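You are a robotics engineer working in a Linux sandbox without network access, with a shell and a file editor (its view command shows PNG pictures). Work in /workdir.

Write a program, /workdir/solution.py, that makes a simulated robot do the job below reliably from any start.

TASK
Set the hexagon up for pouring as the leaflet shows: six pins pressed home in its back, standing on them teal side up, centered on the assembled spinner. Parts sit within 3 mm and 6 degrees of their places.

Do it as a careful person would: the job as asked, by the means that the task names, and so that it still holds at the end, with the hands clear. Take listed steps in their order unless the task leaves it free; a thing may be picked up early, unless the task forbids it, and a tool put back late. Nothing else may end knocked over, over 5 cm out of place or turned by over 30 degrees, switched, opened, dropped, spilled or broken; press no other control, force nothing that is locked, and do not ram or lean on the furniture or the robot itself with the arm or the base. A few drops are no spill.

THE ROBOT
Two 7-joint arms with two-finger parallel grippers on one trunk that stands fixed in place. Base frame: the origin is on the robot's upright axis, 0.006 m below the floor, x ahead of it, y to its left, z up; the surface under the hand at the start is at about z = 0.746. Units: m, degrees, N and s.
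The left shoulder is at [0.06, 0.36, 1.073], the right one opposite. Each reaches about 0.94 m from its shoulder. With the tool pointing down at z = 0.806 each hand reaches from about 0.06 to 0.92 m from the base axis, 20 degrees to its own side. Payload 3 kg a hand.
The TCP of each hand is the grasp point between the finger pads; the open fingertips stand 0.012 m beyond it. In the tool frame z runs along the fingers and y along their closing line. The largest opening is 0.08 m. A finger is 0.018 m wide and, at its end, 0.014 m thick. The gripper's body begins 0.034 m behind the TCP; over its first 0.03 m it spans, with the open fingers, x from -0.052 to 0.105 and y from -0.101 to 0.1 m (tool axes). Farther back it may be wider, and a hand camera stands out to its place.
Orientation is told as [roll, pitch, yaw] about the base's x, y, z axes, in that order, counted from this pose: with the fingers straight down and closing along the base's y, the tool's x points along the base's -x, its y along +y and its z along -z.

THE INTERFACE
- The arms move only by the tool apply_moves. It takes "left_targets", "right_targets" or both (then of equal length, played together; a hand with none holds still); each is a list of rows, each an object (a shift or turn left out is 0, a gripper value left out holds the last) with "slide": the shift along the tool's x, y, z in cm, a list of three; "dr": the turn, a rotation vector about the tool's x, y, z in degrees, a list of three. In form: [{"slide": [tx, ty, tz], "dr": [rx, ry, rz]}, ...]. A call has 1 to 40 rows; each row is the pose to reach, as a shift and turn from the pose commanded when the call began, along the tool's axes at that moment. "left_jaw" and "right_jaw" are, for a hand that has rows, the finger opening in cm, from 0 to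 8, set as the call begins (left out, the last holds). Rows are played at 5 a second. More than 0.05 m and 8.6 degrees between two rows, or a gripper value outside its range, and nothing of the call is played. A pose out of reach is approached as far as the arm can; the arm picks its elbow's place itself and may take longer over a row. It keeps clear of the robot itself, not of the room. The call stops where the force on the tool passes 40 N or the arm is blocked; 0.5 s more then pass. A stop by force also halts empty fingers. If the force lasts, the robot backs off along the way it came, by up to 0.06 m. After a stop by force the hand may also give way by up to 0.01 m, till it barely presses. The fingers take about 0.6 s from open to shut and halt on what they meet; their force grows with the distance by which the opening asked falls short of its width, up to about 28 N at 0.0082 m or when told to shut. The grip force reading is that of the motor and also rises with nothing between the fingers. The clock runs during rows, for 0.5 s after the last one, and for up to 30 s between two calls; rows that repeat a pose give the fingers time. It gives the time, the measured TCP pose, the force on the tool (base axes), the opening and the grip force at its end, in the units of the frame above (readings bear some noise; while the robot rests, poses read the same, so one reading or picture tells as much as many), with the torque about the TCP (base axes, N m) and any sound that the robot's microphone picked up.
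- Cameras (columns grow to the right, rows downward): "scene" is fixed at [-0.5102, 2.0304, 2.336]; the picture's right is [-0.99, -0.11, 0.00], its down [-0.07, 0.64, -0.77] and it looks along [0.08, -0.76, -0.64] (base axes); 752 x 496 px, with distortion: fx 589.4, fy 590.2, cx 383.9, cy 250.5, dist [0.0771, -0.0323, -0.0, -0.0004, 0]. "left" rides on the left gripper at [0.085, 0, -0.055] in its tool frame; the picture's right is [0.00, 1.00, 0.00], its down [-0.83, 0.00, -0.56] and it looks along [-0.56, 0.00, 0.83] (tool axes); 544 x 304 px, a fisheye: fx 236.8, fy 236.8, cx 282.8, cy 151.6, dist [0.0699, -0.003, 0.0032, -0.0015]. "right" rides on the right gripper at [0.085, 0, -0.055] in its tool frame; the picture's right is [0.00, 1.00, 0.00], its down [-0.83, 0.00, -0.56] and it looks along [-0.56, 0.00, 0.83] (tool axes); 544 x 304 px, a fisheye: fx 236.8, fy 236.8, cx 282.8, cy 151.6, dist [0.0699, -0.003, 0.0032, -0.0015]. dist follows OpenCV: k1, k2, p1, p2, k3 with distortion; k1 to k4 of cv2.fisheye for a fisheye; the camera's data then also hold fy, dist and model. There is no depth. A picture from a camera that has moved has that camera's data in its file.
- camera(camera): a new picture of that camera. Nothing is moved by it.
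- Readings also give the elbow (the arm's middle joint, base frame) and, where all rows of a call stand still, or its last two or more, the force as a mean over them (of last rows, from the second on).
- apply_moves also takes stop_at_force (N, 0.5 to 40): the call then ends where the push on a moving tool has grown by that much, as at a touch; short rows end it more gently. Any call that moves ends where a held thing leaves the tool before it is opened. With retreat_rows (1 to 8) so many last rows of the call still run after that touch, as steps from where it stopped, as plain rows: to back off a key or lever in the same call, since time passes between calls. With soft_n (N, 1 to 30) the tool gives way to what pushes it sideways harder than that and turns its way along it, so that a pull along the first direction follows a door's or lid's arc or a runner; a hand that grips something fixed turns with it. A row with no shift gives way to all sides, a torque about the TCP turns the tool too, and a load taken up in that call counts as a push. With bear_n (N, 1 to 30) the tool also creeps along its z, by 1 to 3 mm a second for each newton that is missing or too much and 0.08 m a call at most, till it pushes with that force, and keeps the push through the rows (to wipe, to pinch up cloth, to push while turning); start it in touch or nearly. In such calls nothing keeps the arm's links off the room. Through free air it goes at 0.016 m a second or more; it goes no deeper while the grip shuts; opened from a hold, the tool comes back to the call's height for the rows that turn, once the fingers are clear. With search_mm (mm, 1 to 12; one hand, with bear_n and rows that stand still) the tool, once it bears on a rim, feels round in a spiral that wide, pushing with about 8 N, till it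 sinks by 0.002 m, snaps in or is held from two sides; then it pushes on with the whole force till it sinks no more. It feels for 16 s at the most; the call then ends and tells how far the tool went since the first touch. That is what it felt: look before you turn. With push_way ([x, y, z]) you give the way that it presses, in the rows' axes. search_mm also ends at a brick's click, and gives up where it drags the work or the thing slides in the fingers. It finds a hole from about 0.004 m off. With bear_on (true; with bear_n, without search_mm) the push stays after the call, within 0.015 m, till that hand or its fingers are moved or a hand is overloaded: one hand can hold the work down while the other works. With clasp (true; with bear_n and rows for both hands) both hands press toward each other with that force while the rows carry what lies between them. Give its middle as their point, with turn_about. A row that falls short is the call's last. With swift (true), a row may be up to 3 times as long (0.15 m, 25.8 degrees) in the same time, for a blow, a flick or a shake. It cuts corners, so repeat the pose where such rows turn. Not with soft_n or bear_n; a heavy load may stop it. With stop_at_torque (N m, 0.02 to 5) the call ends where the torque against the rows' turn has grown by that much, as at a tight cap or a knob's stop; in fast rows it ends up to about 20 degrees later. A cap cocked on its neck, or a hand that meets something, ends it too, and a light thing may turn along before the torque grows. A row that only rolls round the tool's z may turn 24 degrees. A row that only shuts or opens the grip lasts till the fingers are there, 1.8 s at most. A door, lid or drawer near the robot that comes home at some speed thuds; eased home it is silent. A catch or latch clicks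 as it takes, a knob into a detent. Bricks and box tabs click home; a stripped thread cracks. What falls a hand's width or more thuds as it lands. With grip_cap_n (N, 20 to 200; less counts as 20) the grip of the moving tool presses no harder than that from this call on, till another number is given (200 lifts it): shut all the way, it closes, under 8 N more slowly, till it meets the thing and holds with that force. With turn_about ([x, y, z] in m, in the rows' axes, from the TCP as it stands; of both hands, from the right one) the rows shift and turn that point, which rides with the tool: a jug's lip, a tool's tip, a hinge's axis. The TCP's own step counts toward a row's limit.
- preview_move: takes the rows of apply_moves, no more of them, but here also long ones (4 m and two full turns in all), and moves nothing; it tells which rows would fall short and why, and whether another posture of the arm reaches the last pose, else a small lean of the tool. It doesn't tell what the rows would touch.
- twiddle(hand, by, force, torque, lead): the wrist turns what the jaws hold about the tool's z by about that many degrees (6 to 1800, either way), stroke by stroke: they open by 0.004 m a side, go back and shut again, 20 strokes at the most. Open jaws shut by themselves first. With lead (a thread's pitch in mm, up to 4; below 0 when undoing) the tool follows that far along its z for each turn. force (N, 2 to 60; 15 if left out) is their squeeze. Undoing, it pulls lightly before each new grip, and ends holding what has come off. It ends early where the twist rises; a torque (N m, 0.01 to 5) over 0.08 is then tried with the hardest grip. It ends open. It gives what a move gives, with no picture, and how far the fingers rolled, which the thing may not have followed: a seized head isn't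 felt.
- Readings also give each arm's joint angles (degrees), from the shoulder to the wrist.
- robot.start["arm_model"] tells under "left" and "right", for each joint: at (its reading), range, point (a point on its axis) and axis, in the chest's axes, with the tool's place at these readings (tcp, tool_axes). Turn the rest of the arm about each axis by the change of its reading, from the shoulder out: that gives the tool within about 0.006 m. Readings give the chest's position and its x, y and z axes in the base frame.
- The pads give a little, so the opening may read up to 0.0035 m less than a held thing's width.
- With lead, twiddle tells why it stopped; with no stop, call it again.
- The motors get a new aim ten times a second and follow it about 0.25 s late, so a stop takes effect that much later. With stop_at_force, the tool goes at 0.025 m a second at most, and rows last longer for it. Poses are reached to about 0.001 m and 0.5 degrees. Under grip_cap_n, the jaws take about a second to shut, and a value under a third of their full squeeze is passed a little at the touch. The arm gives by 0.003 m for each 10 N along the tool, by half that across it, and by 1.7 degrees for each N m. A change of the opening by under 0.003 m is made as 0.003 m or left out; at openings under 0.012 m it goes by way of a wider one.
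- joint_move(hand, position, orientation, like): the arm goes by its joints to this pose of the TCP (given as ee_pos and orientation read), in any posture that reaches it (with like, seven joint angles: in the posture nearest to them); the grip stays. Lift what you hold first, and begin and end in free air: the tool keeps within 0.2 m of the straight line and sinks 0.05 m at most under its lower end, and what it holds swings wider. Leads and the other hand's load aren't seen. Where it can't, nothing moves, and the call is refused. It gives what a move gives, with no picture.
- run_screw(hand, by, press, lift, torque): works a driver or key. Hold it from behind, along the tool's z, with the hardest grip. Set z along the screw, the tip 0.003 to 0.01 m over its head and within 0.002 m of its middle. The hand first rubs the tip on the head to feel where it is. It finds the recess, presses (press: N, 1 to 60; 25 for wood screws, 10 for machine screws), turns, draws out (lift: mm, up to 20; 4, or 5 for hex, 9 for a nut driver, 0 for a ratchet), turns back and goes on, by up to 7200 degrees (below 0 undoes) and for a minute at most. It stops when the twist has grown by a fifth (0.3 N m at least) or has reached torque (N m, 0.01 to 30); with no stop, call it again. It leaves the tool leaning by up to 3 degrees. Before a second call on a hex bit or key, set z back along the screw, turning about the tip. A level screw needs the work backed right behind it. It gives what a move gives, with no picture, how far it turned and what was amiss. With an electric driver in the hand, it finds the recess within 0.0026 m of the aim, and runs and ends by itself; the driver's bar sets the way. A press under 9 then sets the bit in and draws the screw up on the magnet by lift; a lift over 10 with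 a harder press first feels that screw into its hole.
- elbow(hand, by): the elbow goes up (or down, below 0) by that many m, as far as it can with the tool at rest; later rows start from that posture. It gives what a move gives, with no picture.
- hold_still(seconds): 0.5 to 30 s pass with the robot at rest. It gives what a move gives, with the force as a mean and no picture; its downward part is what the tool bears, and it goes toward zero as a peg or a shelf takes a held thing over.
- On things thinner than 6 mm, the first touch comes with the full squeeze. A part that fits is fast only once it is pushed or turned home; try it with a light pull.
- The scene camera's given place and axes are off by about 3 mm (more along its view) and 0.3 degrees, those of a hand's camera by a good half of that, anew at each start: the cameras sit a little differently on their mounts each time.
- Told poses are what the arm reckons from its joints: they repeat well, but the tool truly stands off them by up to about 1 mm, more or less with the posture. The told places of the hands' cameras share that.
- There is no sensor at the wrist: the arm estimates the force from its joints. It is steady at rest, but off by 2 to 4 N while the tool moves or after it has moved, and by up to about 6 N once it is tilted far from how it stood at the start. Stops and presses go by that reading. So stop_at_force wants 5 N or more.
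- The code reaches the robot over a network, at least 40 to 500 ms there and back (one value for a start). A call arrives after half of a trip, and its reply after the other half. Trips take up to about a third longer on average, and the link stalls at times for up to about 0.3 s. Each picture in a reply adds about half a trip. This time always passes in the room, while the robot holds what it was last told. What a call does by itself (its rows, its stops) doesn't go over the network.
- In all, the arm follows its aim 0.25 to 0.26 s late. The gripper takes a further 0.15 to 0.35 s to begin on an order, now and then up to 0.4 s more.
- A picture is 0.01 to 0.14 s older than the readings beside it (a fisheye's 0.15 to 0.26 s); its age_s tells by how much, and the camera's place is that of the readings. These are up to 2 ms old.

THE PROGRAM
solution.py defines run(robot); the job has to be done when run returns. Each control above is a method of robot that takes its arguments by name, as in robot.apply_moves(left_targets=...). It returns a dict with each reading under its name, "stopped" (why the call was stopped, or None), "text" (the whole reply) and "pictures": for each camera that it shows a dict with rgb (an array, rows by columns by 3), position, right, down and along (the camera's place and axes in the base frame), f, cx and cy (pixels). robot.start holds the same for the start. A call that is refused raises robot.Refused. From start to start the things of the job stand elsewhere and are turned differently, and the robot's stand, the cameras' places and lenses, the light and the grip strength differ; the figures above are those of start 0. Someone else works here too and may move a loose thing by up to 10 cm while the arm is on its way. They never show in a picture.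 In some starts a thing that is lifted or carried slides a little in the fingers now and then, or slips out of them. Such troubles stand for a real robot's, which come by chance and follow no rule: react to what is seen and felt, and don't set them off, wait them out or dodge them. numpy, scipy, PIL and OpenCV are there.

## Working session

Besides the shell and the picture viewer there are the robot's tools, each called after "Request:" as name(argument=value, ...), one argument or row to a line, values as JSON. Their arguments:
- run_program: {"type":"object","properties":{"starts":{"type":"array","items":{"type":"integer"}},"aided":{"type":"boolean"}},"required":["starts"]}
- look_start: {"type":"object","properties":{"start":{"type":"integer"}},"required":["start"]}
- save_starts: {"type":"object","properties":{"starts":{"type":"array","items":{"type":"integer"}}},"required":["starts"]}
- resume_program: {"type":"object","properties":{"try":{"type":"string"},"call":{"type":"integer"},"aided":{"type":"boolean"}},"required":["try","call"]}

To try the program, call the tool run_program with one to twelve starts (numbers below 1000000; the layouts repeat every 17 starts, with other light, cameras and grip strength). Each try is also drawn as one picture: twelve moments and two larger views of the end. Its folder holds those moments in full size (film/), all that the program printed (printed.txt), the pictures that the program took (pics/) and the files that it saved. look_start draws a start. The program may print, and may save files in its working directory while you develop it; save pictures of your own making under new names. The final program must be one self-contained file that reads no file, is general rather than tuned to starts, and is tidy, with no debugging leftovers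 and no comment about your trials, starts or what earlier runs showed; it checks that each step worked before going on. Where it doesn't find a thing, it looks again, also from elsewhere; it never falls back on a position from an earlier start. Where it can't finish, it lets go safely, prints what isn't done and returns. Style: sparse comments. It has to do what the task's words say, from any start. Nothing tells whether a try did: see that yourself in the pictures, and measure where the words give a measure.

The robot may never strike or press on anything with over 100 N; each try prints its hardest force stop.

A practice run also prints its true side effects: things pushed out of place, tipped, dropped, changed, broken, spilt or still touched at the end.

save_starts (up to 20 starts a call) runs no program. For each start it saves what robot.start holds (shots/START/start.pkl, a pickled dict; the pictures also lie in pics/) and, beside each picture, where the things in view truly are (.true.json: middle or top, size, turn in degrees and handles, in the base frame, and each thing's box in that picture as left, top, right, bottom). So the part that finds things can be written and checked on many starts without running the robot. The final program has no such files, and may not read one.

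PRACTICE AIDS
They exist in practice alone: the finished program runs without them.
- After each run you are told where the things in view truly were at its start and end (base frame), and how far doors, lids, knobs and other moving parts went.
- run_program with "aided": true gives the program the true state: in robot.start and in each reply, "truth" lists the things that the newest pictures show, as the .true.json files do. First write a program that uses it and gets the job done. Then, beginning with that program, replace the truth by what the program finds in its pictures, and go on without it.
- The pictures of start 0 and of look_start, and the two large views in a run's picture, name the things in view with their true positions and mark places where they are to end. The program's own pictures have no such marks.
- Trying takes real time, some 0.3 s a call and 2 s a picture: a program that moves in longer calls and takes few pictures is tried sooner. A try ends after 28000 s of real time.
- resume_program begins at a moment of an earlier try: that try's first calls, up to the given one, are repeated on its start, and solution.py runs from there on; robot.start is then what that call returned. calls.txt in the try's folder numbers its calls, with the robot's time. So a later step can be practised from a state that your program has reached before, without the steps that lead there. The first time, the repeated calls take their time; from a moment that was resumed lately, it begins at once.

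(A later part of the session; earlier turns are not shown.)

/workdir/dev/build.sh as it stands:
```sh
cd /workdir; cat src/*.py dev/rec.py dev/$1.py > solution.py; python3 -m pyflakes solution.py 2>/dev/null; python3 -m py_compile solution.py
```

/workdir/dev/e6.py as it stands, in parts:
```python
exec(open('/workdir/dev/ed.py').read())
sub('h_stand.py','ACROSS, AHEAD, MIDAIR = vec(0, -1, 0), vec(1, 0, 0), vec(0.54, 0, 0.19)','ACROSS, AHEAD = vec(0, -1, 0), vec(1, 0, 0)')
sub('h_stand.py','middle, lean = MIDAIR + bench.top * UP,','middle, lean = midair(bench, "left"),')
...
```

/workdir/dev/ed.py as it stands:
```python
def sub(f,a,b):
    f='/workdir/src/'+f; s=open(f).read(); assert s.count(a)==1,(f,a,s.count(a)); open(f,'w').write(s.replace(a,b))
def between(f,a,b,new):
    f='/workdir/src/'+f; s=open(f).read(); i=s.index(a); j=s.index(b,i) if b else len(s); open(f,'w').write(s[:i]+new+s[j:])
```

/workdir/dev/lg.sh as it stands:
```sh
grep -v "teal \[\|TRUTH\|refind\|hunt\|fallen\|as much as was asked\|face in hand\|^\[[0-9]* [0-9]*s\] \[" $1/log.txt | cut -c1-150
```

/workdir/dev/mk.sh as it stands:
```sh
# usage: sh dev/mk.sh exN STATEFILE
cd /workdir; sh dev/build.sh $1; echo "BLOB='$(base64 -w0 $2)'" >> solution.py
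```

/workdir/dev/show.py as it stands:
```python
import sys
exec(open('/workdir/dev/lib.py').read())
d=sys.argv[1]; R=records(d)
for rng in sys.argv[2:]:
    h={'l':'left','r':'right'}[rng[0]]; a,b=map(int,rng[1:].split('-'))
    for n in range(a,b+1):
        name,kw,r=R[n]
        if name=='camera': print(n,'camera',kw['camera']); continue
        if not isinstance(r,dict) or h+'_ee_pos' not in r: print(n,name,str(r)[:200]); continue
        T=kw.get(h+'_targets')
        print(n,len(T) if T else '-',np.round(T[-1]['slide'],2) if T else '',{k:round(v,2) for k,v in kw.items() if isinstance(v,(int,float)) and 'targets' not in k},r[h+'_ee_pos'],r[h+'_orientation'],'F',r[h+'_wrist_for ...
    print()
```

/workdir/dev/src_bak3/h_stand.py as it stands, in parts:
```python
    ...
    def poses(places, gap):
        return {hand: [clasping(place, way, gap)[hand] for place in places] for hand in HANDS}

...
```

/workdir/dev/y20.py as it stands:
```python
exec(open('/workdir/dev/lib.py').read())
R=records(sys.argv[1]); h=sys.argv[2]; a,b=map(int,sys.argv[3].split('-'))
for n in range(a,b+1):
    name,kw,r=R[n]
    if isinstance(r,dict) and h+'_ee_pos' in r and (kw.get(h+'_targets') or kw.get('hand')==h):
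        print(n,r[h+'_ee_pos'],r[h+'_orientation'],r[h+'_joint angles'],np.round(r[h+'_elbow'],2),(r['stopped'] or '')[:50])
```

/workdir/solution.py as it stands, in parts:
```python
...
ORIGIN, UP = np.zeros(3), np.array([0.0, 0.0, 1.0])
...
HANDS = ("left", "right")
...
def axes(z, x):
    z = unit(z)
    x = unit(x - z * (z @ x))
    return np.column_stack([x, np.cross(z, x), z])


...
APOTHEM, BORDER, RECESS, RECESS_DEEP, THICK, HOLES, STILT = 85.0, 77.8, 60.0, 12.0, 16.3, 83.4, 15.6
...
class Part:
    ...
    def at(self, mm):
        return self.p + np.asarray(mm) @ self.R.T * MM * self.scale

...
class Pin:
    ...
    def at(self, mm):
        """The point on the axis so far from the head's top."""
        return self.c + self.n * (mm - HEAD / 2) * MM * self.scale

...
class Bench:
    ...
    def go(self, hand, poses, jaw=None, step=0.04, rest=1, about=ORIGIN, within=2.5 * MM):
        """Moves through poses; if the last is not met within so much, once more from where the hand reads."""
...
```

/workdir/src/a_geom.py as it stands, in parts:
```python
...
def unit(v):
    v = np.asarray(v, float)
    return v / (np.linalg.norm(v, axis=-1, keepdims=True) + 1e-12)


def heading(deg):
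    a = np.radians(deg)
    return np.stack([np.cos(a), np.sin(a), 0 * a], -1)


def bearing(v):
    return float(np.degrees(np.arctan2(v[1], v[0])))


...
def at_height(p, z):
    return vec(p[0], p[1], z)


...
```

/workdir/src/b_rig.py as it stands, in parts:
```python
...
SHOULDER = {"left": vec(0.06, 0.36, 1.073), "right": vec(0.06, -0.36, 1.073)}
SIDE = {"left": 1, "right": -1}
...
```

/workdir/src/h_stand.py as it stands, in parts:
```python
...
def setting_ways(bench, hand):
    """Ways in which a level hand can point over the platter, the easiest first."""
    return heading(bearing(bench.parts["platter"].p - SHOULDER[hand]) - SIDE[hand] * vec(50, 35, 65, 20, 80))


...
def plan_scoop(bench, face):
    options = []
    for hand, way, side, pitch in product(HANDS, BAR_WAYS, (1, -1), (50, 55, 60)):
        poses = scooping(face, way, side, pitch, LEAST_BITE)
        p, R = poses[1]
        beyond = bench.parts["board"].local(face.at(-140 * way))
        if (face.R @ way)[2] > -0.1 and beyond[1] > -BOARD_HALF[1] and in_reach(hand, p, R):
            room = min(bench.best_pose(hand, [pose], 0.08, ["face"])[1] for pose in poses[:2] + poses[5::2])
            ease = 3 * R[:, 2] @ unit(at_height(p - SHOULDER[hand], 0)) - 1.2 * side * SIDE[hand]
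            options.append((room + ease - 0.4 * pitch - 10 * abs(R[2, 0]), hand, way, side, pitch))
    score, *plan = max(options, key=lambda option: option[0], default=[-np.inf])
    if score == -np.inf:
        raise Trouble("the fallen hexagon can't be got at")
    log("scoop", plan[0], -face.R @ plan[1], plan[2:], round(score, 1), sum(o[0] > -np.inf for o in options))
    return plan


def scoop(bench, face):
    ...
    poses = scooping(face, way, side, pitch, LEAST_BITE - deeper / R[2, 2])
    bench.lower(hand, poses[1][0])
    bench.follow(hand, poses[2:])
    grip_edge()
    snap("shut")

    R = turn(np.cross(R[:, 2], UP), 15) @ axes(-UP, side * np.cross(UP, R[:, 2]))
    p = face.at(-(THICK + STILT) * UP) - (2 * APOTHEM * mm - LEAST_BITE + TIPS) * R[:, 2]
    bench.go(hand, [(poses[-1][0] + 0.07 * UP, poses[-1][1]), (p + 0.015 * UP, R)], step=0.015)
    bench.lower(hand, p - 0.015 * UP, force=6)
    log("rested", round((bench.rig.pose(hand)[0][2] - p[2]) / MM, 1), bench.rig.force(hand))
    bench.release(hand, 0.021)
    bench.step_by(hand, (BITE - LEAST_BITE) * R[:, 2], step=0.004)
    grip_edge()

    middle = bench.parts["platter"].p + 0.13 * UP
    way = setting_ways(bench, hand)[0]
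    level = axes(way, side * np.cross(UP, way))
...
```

```bash
cd /workdir && sh dev/lg.sh runs/060_start445
```

```text
[11 904s] scoop right [ 0.5414  0.8408 -0.0001] [1, 50] -12.6 24
[16 917s] deeper 0.5
[20 925s] gripped right 0.011
[22 931s] rested 1.4 [ 0.7  1.  -1.8]
[26 938s] gripped right 0.0114
[27 946s] JOINTS right [16.2, 41.3, 15.6, 104.3, 100.1, 71.0, -57.6] snaps 6
[32 955s] BITE 15.1
[37 972s] LAID [ 0.5823 -0.0983  0.7491]
[48 989s] scoop right [0.5915 0.8063 0.0068] [1, 50] -13.4 22
[52 1001s] deeper -0.7
[55 1005s]    text: right hand out of reach, approached as far as the arm can: row 7 (row 7: joint 6 at its end (1 is at the shoulder); short by 0.004
[55 1005s] TROUBLE the right hand was stopped: out of reach
[71 1035s] scoop right [0.5907 0.8069 0.0041] [1, 50] -12.7 22
[75 1046s] deeper -0.6
[78 1051s]    text: right hand out of reach, approached as far as the arm can: row 7 (row 7: joint 6 at its end (1 is at the shoulder); short by 0.007
[78 1051s] TROUBLE the right hand was stopped: out of reach
[94 1084s] scoop right [0.5876 0.8091 0.0069] [1, 50] -13.1 24
[99 1098s] deeper -0.7
[103 1105s] gripped right 0.011
[105 1111s] rested 2.3 [ 1.3  0.9 -2.6]
[109 1118s] gripped right 0.0114
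[110 1120s]    stopped: stopped in row 7 (right hand): the held thing left the tool; the commanded pose is now the measured one
[110 1120s]    text: heard: thud
[110 1120s] TROUBLE the right hand was stopped: stopped in row 7 (right hand): the held thing left the tool; the commanded pose is now the measured on
[126 1145s] scoop left [ 0.4582 -0.8888 -0.0117] [-1, 50] -12.6 29
[131 1160s] deeper 1.2
[135 1168s] gripped left 0.0112
[137 1174s] rested 2.2 [ 0.7 -1.3  0.2]
[141 1181s] gripped left 0.0116
[142 1188s] JOINTS left [19.3, 20.7, -35.4, 146.2, 101.7, 98.3, -71.4] snaps 6
[147 1200s] BITE 14.6
[151 1212s]    text: heard: thud
[153 1218s] LAID [ 0.5534 -0.0766  0.7491]
[164 1237s] scoop right [-0.1821  0.9833 -0.0032] [1, 50] -14.0 25
[169 1251s] deeper 0.1
[173 1259s] gripped right 0.004
[175 1262s] TROUBLE the fingers did not get the hexagon's edge
```

```bash
cd /workdir && python3 dev/y20.py runs/060_start445 right 18-19; python3 dev/y20.py runs/060_start445 right 54-55;  python3 dev/y20.py runs/060_start445 right 101-102; python3 dev/y20.py runs/060_start445 right 171-172; python3 dev/show.py runs/060_start445 r168-173 r107-110; grep "TRUTH panel\|refind" runs/060_start445/log.txt | tail -4
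```

```text
18 [0.5847, -0.09, 0.7947] [39.9, 0.3, -33.1] [16.4, 33.0, 12.6, 119.0, 113.9, 14.6, -52.5] [ 0.29 -0.27  1.29] 
19 [0.5839, -0.0904, 0.8485] [63.4, -0.2, -32.8] [11.0, 25.2, 10.3, 129.2, 130.7, 41.3, -71.9] [ 0.26 -0.31  1.32] 
54 [0.5648, -0.1258, 0.7949] [40.0, 0.2, -36.2] [-28.9, 48.8, 48.2, 139.5, 6.4, -23.2, 29.2] [ 0.33 -0.44  1.24] 
55 [0.5602, -0.1284, 0.837] [61.2, 0.1, -35.6] [-50.9, 72.3, 61.5, 144.5, -6.4, -32.9, 13.1] [ 0.31 -0.56  1.13] 
101 [0.582, -0.1008, 0.7947] [40.0, -0.4, -35.9] [17.8, 32.1, 10.3, 119.9, 120.4, 14.6, -56.5] [ 0.28 -0.27  1.3 ] 
102 [0.5813, -0.1017, 0.8486] [63.5, -0.2, -35.9] [13.1, 24.0, 7.5, 131.0, 134.8, 42.0, -73.1] [ 0.26 -0.3   1.33] 
171 [0.5673, -0.151, 0.7949] [40.1, 0.4, 10.4] [0.5, 31.8, 14.2, 122.6, 56.6, 40.2, -46.4] [ 0.29 -0.34  1.3 ] 
172 [0.5677, -0.1512, 0.8486] [62.7, 0.5, 10.9] [-11.0, 32.0, 18.4, 120.3, 64.5, 61.6, -54.9] [ 0.29 -0.38  1.3 ] 
168 2 [-0.01 -0.06  0.01] {} [0.5706, -0.1638, 0.8024] [40.1, 0.4, 10.4] F [0.6, 0.6, -0.8] op 0.08 0.0  
169 6 [-0.01 -0.96  1.15] {'stop_at_force': 8} [0.57, -0.1641, 0.7939] [40.0, 0.4, 10.3] F [1.0, 0.2, 0.2] op 0.08 0.0 stopped in row 5 (right hand): the force on the tool changed by as much as was asked; the  
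170 2 [ 0.    0.06 -0.08] {} [0.5703, -0.1641, 0.7951] [40.1, 0.4, 10.4] F [0.8, 0.5, -1.8] op 0.08 0.0  
171 5 [-0.01  1.02  0.86] {'stop_at_force': 8} [0.5673, -0.151, 0.7949] [40.1, 0.4, 10.4] F [1.2, -0.3, -2.4] op 0.08 0.1  
172 8 [-0.    3.46 -4.11] {} [0.5677, -0.1512, 0.8486] [62.7, 0.5, 10.9] F [0.4, -0.3, -4.2] op 0.08 0.1  
173 5 [0. 0. 0.] {'right_jaw': 0.4} [0.5679, -0.1512, 0.8486] [62.7, 0.5, 11.0] F [0.3, -0.1, -4.1] op 0.004 0.1  

107 4 [0. 0. 0.] {'right_jaw': 2.1} [0.5878, -0.0929, 0.9187] [15.3, 0.1, -36.3] F [0.0, 0.7, -1.9] op 0.0208 0.0  
108 5 [-0.  -0.   0.9] {} [0.5896, -0.0915, 0.9104] [15.3, 0.1, -36.3] F [-0.3, 0.5, -1.1] op 0.0208 0.1  
109 5 [0. 0. 0.] {'right_jaw': 0.4} [0.5896, -0.0915, 0.9101] [15.3, 0.1, -36.3] F [-0.3, 0.7, -1.0] op 0.0114 27.5  
110 38 [15.39 15.48  3.01] {} [0.5879, -0.0927, 0.9928] [14.8, -0.1, -36.4] F [1.2, 1.4, -2.9] op 0.0036 0.1 stopped in row 7 (right hand): the held thing left the tool; the commanded pose is now the 

[126 1145s] refind face [-1.3 -1.5 -0.3] 0.6 0.23
[147 1200s]    TRUTH panel [0.542, 0.207, 0.923] -157.0 180 [0.915, 0.932]
[159 1224s]    TRUTH panel [0.557, -0.098, 0.773] -169.0 180 [0.765, 0.781]
[164 1237s] refind face [1.7 3.7 1.7] 7.6 0.42
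```

```bash
cd /workdir && python3 - <<'E'
exec(open('/workdir/dev/ed.py').read())
sub('h_stand.py','''ease = 3 * R[:, 2] @ unit(at_height(p - SHOULDER[hand], 0)) - 1.2 * side * SIDE[hand]''',
 '''ease = 10 * R[:, 2] @ heading(bearing(p - SHOULDER[hand]) - 55 * SIDE[hand]) - 1.2 * side * SIDE[hand]''')
E
grep "CHECKPOINT" runs/049_start421/log.txt | tail -4
```

```text
[398 767s] CHECKPOINT mount_disc
[430 828s] CHECKPOINT mount_platter
[461 902s] CHECKPOINT trouble461
[516 1022s] CHECKPOINT stand_hexagon
```

```bash
cd /workdir && sh dev/mk.sh ex41 runs/049_start421/state_trouble461.pkl; echo "SEED=3; COUNT=8" >> solution.py
```

```text
(no output)
```

Request:
resume_program(
  try="049_start421",
  call=461,
  aided=true,
)

```text
start 421: the program ran to its end; ended at 1700 s after 360 calls; force stops 0; side effects: none; picture: runs/061_start421/film.png
truly, at the start (base frame, m): spinner foot middle [0.632, 0.137, 0.77], turned -84.0 degrees; small turntable disc middle [0.506, 0.333, 0.771], turned -84.0 degrees; round drip platter middle [0.633, 0.502, 0.771], turned -84.0 degrees; small hexagon panel middle [0.732, -0.05, 0.758], turned -1.0 degrees; jumbo pin middle [0.447, 0.085, 0.748], turned -156.0 degrees; jumbo pin middle [0.519, 0.052, 0.756], turned -7.0 degrees; jumbo pin middle [0.485, -0.061, 0.756], turned -15.0 degrees; jumbo pin middle [0.502, -0.106, 0.756], turned -33.0 degrees; jumbo pin middle [0.537, -0.144, 0.765], turned 96.0 degrees; jumbo pin middle [0.571, -0.164, 0.756], turned -60.0 degrees; spinner kit board middle [0.626, 0.191, 0.756], turned -84.0 degrees
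truly, at the end (base frame, m): spinner foot middle [0.632, 0.137, 0.77], turned -84.0 degrees; round drip platter middle [0.633, 0.138, 0.805], turned -83.0 degrees; small hexagon panel middle [0.633, 0.139, 0.828], turned -115.0 degrees; jumbo pin middle [0.597, 0.061, 0.816], turned -145.0 degrees; jumbo pin middle [0.682, 0.069, 0.816], turned 148.0 degrees; jumbo pin middle [0.547, 0.131, 0.816], turned 173.0 degrees
```

```bash
cd /workdir && sh dev/lg.sh runs/061_start421 | grep -v "deeper\|LAID"
```

```text
[11 918s] scoop right [-0.3255  0.9453  0.0221] [1, 50] -9.9 16
[19 935s] gripped right 0.012
[22 944s] rested -8.5 [-0.3 -3.2  7.9]
[26 951s] gripped right 0.0114
[27 958s] JOINTS right [-12.3, 51.1, 41.2, 101.2, 85.0, 56.2, -56.8] snaps 6
[32 968s] BITE 19.6
[36 979s]    text: heard: thud
[49 1004s] scoop right [-0.4476  0.8943  0.0016] [1, 50] -10.8 11
[57 1021s] gripped right 0.0114
[59 1028s] rested 1.3 [ 1.5 -1.2  0.4]
[63 1034s] gripped right 0.0118
[64 1042s] JOINTS right [-25.4, 64.1, 59.8, 102.6, 68.6, 41.3, -54.1] snaps 6
[69 1051s] BITE 16.5
[87 1089s] scoop right [0.4554 0.8903 0.0015] [1, 50] -9.1 10
[95 1108s] gripped right 0.0114
[97 1114s] rested 0.6 [ 2.5 -0.6 -0.6]
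[101 1121s] gripped right 0.012
[102 1128s] JOINTS right [-31.1, 74.4, 68.7, 103.9, 53.7, 32.9, -47.6] snaps 6
[107 1138s] BITE 18.2
[111 1150s]    text: heard: thud
[124 1176s] scoop right [-0.1731  0.9848  0.012 ] [1, 50] -10.9 18
[132 1194s] gripped right 0.0116
[134 1201s] rested 0.2 [ 1.8 -0.8 -0.2]
[138 1208s] gripped right 0.0118
[139 1214s] JOINTS right [-26.3, 65.8, 61.3, 102.5, 66.2, 40.1, -53.0] snaps 6
[144 1224s] BITE 15.5
[148 1235s]    text: heard: thud
[161 1262s] scoop right [-0.3423  0.9396  0.0066] [1, 50] -9.2 14
[169 1280s] gripped right 0.0116
[170 1281s]    stopped: stopped in row 6 (right hand): the held thing left the tool; the commanded pose is now the measured one
[170 1281s]    text: heard: thud
[170 1281s] TROUBLE the right hand was stopped: stopped in row 6 (right hand): the held thing left the tool; the commanded pose is now the measured on
[186 1309s] scoop right [-0.3417  0.9398 -0.0077] [1, 50] -9.2 14
[194 1327s] gripped right 0.0114
[196 1334s] rested 0.8 [ 1.3 -0.6 -0.8]
[200 1340s] gripped right 0.0118
[201 1348s] JOINTS right [-25.9, 64.9, 60.5, 102.5, 66.9, 40.8, -53.2] snaps 6
[206 1357s] BITE 16.0
[210 1369s]    text: heard: thud
[225 1397s] scoop right [0.6926 0.7213 0.006 ] [1, 50] -11.1 14
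[233 1417s] gripped right 0.0116
[235 1424s] rested 0.4 [ 1.3 -0.5  1.5]
[239 1430s] gripped right 0.0118
[240 1438s] JOINTS right [-31.9, 76.2, 70.1, 104.3, 51.6, 31.1, -46.5] snaps 6
[245 1448s] BITE 18.0
[249 1461s]    text: heard: thud
[262 1490s] scoop right [-0.0713  0.9974  0.0091] [1, 50] -11.6 20
[270 1508s] gripped right 0.0114
[271 1510s]    stopped: stopped in row 5 (right hand): the held thing left the tool; the commanded pose is now the measured one
[271 1510s]    text: heard: thud
[271 1510s] TROUBLE the right hand was stopped: stopped in row 5 (right hand): the held thing left the tool; the commanded pose is now the measured on
[291 1551s] centred? [  49.  -223.9    0. ] -55.0 0.5 0.94 rim 1.0 [0.6329 0.1393 0.8019]
[291 1551s] scoop right [-0.056   0.9984  0.0058] [1, 50] -10.8 20
[299 1569s] gripped right 0.0114
[301 1575s] rested 7.0 [ 1.6 -0.9  0. ]
[305 1582s] gripped right 0.012
[328 1634s] centred? [0.  4.5 0. ] -1.0 0.5 0.97 rim 1.0 [0.6331 0.1384 0.8019]
[338 1654s] centred? [ 6.  -1.3  0. ] -0.8 0.7 0.93 rim 0.99 [0.6333 0.1383 0.8019]
[347 1671s] centred? [2.1 1.3 0. ] -1.1 0.4 0.98 rim 0.99 [0.6331 0.138  0.8019]
[357 1694s] centred? [-0.8  0.9  0. ] -1.1 0.2 1.0 rim 1.0 [0.6333 0.1381 0.8019]
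```

```bash
cd /workdir && python3 - <<'E'
exec(open('/workdir/dev/ed.py').read())
sub('h_stand.py','''    bench.go(hand, [(poses[-1][0] + 0.07 * UP, poses[-1][1]), (p + 0.015 * UP, R)], step=0.015)
''','''    (q, Q), feet = poses[-1], held.at(-APOTHEM * way - (THICK + STILT) * UP)
    bench.go(hand, [(q + (Q - R) @ feet + 0.008 * UP, R), (p + 0.015 * UP, R)], step=0.015, about=feet)
''')
E
sed -n '/^def scooping/,/^def centre_hexagon/p' src/h_stand.py; sh dev/mk.sh ex41 runs/049_start421/state_trouble461.pkl; echo "SEED=4; COUNT=7" >> solution.py
```

```text
def scooping(face, way, side, pitch, bite):
    """Poses that get the lower of the open fingers under one side and raise it, till the jaws can shut on it."""
    edge, inward, along = face.at(APOTHEM * way - THICK * UP), -face.R @ way, face.R @ np.cross(way, UP)
    steep, poses = pitch + np.degrees(np.arcsin(inward[2])), []
    for t in np.linspace(0, 1, 9) ** 1.5:
        R = turn(along, np.interp(t, (0, 0.75), (steep, 27))) @ axes(inward, side * along)
        contact = edge + (3 + 14 * t) * MM * inward + 46 * t * MM * face.R[:, 2]
        poses.append((contact - R @ vec(0, -0.04 * side, TIPS - bite), R))
    return [(poses[0][0] - (bite + 8 * MM) * inward, poses[0][1])] + poses


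def plan_scoop(bench, face):
    options = []
    for hand, way, side, pitch in product(HANDS, BAR_WAYS, (1, -1), (50, 55, 60)):
        poses = scooping(face, way, side, pitch, LEAST_BITE)
        p, R = poses[1]
        beyond = bench.parts["board"].local(face.at(-140 * way))
        if (face.R @ way)[2] > -0.1 and beyond[1] > -BOARD_HALF[1] and in_reach(hand, p, R):
            room = min(bench.best_pose(hand, [pose], 0.08, ["face"])[1] for pose in poses[:2] + poses[5::2])
            ease = 10 * R[:, 2] @ heading(bearing(p - SHOULDER[hand]) - 55 * SIDE[hand]) - 1.2 * side * SIDE[hand]
            options.append((room + ease - 0.4 * pitch - 10 * abs(R[2, 0]), hand, way, side, pitch))
    score, *plan = max(options, key=lambda option: option[0], default=[-np.inf])
    if score == -np.inf:
        raise Trouble("the fallen hexagon can't be got at")
    log("scoop", plan[0], -face.R @ plan[1], plan[2:], round(score, 1), sum(o[0] > -np.inf for o in options))
    return plan


def scoop(bench, face):
    """Picks up a hexagon that has fallen teal side up; returns the hand and the face in it.

    Only a fingertip fits under it, so it is then rested on its far edge and taken deeper.
    """
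    def grip_edge():
        if not 0.007 < bench.shut(hand, lambda: set_down(bench, hand, held), squeeze=0.004) < 0.022:
            bench.release(hand, 0.08)
            raise Trouble("the fingers did not get the hexagon's edge")

    hand, way, side, pitch = plan_scoop(bench, face)
    mm, turned = MM * bench.scale, axes(vec(0, side, 0), -UP) @ axes(UP, way).T
    held = Part(face.shape, vec(0, side * THICK / 2, APOTHEM) * mm + (TIPS - BITE) * UP, turned, bench.scale)
    p, R = scooping(face, way, side, pitch, LEAST_BITE)[0]
    bench.work_with(hand)
    bench.fly(hand, p + 0.04 * UP, R, 0.08, under=0)
    bench.go_exactly(hand, p + 0.008 * UP, R, step=0.012)
    deeper = 6 * MM - bench.lower(hand, p - 7 * MM * UP)
    log("deeper", round(deeper / MM, 1))
    bench.step_by(hand, MM * UP)
    poses = scooping(face, way, side, pitch, LEAST_BITE - deeper / R[2, 2])
    bench.lower(hand, poses[1][0])
    bench.follow(hand, poses[2:])
    grip_edge()
    snap("shut")

    R = turn(np.cross(R[:, 2], UP), 15) @ axes(-UP, side * np.cross(UP, R[:, 2]))
    p = face.at(-(THICK + STILT) * UP) - (2 * APOTHEM * mm - LEAST_BITE + TIPS) * R[:, 2]
    (q, Q), feet = poses[-1], held.at(-APOTHEM * way - (THICK + STILT) * UP)
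    bench.go(hand, [(q + (Q - R) @ feet + 0.008 * UP, R), (p + 0.015 * UP, R)], step=0.015, about=feet)
    bench.lower(hand, p - 0.015 * UP, force=6)
    log("rested", round((bench.rig.pose(hand)[0][2] - p[2]) / MM, 1), bench.rig.force(hand))
    bench.release(hand, 0.021)
    bench.step_by(hand, (BITE - LEAST_BITE) * R[:, 2], step=0.004)
    grip_edge()

    middle = bench.parts["platter"].p + 0.13 * UP
    way = setting_ways(bench, hand)[0]
    level = axes(way, side * np.cross(UP, way))
    bench.go(hand, [(p + 0.08 * UP, R), (middle - level @ held.p, level)], step=0.015, about=held.p, rest=2)
    return hand, held


def centre_hexagon(bench):
```

Request:
resume_program(
  try="049_start421",
  call=461,
  aided=true,
)

```text
start 421: the program ran to its end; ended at 1573 s after 295 calls; force stops 2, the hardest at 40 N; side effects: none; picture: runs/062_start421/film.png
truly, at the start (base frame, m): spinner foot middle [0.632, 0.137, 0.77], turned -84.0 degrees; small turntable disc middle [0.506, 0.333, 0.771], turned -84.0 degrees; round drip platter middle [0.633, 0.502, 0.771], turned -84.0 degrees; small hexagon panel middle [0.732, -0.05, 0.758], turned -1.0 degrees; jumbo pin middle [0.447, 0.085, 0.748], turned -156.0 degrees; jumbo pin middle [0.519, 0.052, 0.756], turned -7.0 degrees; jumbo pin middle [0.485, -0.061, 0.756], turned -15.0 degrees; jumbo pin middle [0.502, -0.106, 0.756], turned -33.0 degrees; jumbo pin middle [0.537, -0.144, 0.765], turned 96.0 degrees; jumbo pin middle [0.571, -0.164, 0.756], turned -60.0 degrees; spinner kit board middle [0.626, 0.191, 0.756], turned -84.0 degrees
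truly, at the end (base frame, m): spinner foot middle [0.632, 0.137, 0.77], turned -84.0 degrees; round drip platter middle [0.633, 0.138, 0.805], turned -83.0 degrees; small hexagon panel middle [0.633, 0.137, 0.829], turned -57.0 degrees; jumbo pin middle [0.548, 0.134, 0.816], turned -157.0 degrees; jumbo pin middle [0.68, 0.065, 0.816], turned -78.0 degrees; jumbo pin middle [0.594, 0.061, 0.816], turned -129.0 degrees
```

```bash
cd /workdir && sh dev/lg.sh runs/062_start421 | grep -v "deeper\|LAID\|JOINTS\|thud\|gripped right 0.01" | cut -c1-110
```

```text
[11 918s] scoop right [-0.3244  0.9457  0.018 ] [1, 50] -10.0 20
[20 942s] rested -8.3 [ 2.1 -0.4 -1.1]
[30 966s] BITE 21.4
[47 1001s] scoop right [0.3115 0.9502 0.0059] [1, 50] -8.1 15
[57 1027s] rested 5.6 [ 1.9 -1.  -1.7]
[67 1050s] BITE 13.7
[84 1087s] scoop right [-0.1521  0.9883  0.0119] [1, 55] -13.1 18
[94 1112s] rested 0.4 [ 1.9 -1.7 -1.8]
[104 1136s] BITE 16.2
[122 1175s] scoop right [0.72   0.6939 0.0054] [1, 55] -11.8 18
[128 1190s]    text: right hand out of reach, approached as far as the arm can: row 6 (row 6: joint 6 at its e
[128 1190s] TROUBLE the right hand was stopped: out of reach
[144 1222s] scoop right [0.7228 0.691  0.0084] [1, 55] -12.5 16
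[151 1239s]    text: right hand out of reach, approached as far as the arm can: row 6 (row 6: joint 6 at its e
[151 1239s] TROUBLE the right hand was stopped: out of reach
[167 1275s] scoop right [-0.2245  0.9745  0.0032] [1, 50] -11.0 18
[177 1301s] rested -0.2 [ 1.8  0.  -1.2]
[187 1324s] BITE 12.7
[205 1364s] scoop right [0.6924 0.7215 0.0079] [1, 50] -10.0 18
[215 1391s]    stopped: stopped in row 7 (right hand): the force on the tool passed its limit at 40 N (the rea
[215 1391s] rested -0.3 [ 1.9 -1.3  1.3]
[216 1392s]    stopped: stopped in row 1 (right hand): the force on the tool passed its limit at 40 N (the rea
[225 1415s] BITE 18.5
[246 1464s] centred? [  35.5 -250.4    0. ] -54.3 1.3 0.95 rim 1.0 [0.632  0.1393 0.8019]
[246 1464s] scoop right [-0.3602  0.9329 -0.0051] [1, 50] -9.4 14
[256 1489s] rested 0.0 [ 1.3 -0.4 -0.3]
[282 1547s] centred? [-0.8  3.2  0. ] -0.0 1.1 0.98 rim 1.0 [0.6325 0.1382 0.8019]
[292 1567s] centred? [ 0.5 -1.   0. ] -0.1 1.0 0.99 rim 1.0 [0.6326 0.1385 0.8019]
```

```bash
cd /workdir && python3 - <<'E'
exec(open('/workdir/dev/ed.py').read())
sub('h_stand.py','''    options = []
    for hand, way, side, pitch in product(HANDS''','''    options, inward = [], (30, 60, 85)[bench.setbacks % 3]
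    for hand, way, side, pitch in product(HANDS''')
sub('h_stand.py','- 55 * SIDE[hand]) - 1.2','- inward * SIDE[hand]) - 1.2')
sub('h_stand.py','''    middle = bench.parts["platter"].p + 0.13 * UP
    way = setting_ways(bench, hand)[0]
    level = axes(way, side * np.cross(UP, way))
''','''    middle, pointing = bench.parts["platter"].p + 0.13 * UP, setting_ways(bench, hand)[0]
    level = axes(pointing, side * np.cross(UP, pointing))
''')
E
python3 dev/final.py && python3 -c "import solution" && cp solution.py dev/final_v2.py && cp -r src dev/src_bak8 && wc -l solution.py && grep -n "REC\|log(\|snap(\|checkpoint\|open(\|pickle\|truth" solution.py; sed -n 1,30p solution.py
```

```text
2123 lines; longest 124 ; over 125: 0
2122 solution.py
100:        self.red = np.log(soft[..., 0] / soft[..., 1])
101:        self.rosy = cv2.erode(self.red - 0.6 * np.log(soft[..., 1] / soft[..., 2]), np.ones((3, 3), np.uint8))
102:        blue = np.log(soft[..., 2] / soft[..., 0])
418:APOTHEM, BORDER, RECESS, RECESS_DEEP, THICK, HOLES, STILT = 85.0, 77.8, 60.0, 12.0, 16.3, 83.4, 15.6
456:    "hexagon": Shape([polygon(hexagon(a), 10) for a in (APOTHEM, BORDER, RECESS)], THICK, range(0, 60, 5),
534:            image = np.log(sample(view.rgb, uv) + 20)
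587:        outside, inside = np.log(sample(views[0].grey, np.stack([uv + n, uv - n])) + 15)
760:        profile = np.log(sample(view.rgb, view.project(along + across)).mean(1) + 10)
841:                yield np.maximum(out - APOTHEM, RECESS - out), q[..., 2]
842:                yield out - APOTHEM, q[..., 2] + RECESS_DEEP
1451:    return [(panel.at(way * (APOTHEM + RECESS) / 2 - 8.5 * UP) + TIPS * panel.R[:, 2],
"""Pins into the hexagon's back, spinner put together, hexagon turned over and centred on it."""
from contextlib import suppress
from itertools import product

import cv2
import numpy as np
from scipy.spatial.transform import Rotation

MM = 0.001
ORIGIN, UP = np.zeros(3), np.array([0.0, 0.0, 1.0])
DOWNWARD = np.diag([-1.0, 1.0, -1.0])
HANDS = ("left", "right")


class Trouble(Exception):
    """A step did not work."""


# ---------------------------------------------------------------- geometry

def vec(*v):
    return np.array(v, float)


def norm(v):
    return float(np.linalg.norm(v))


def unit(v):
    v = np.asarray(v, float)
```

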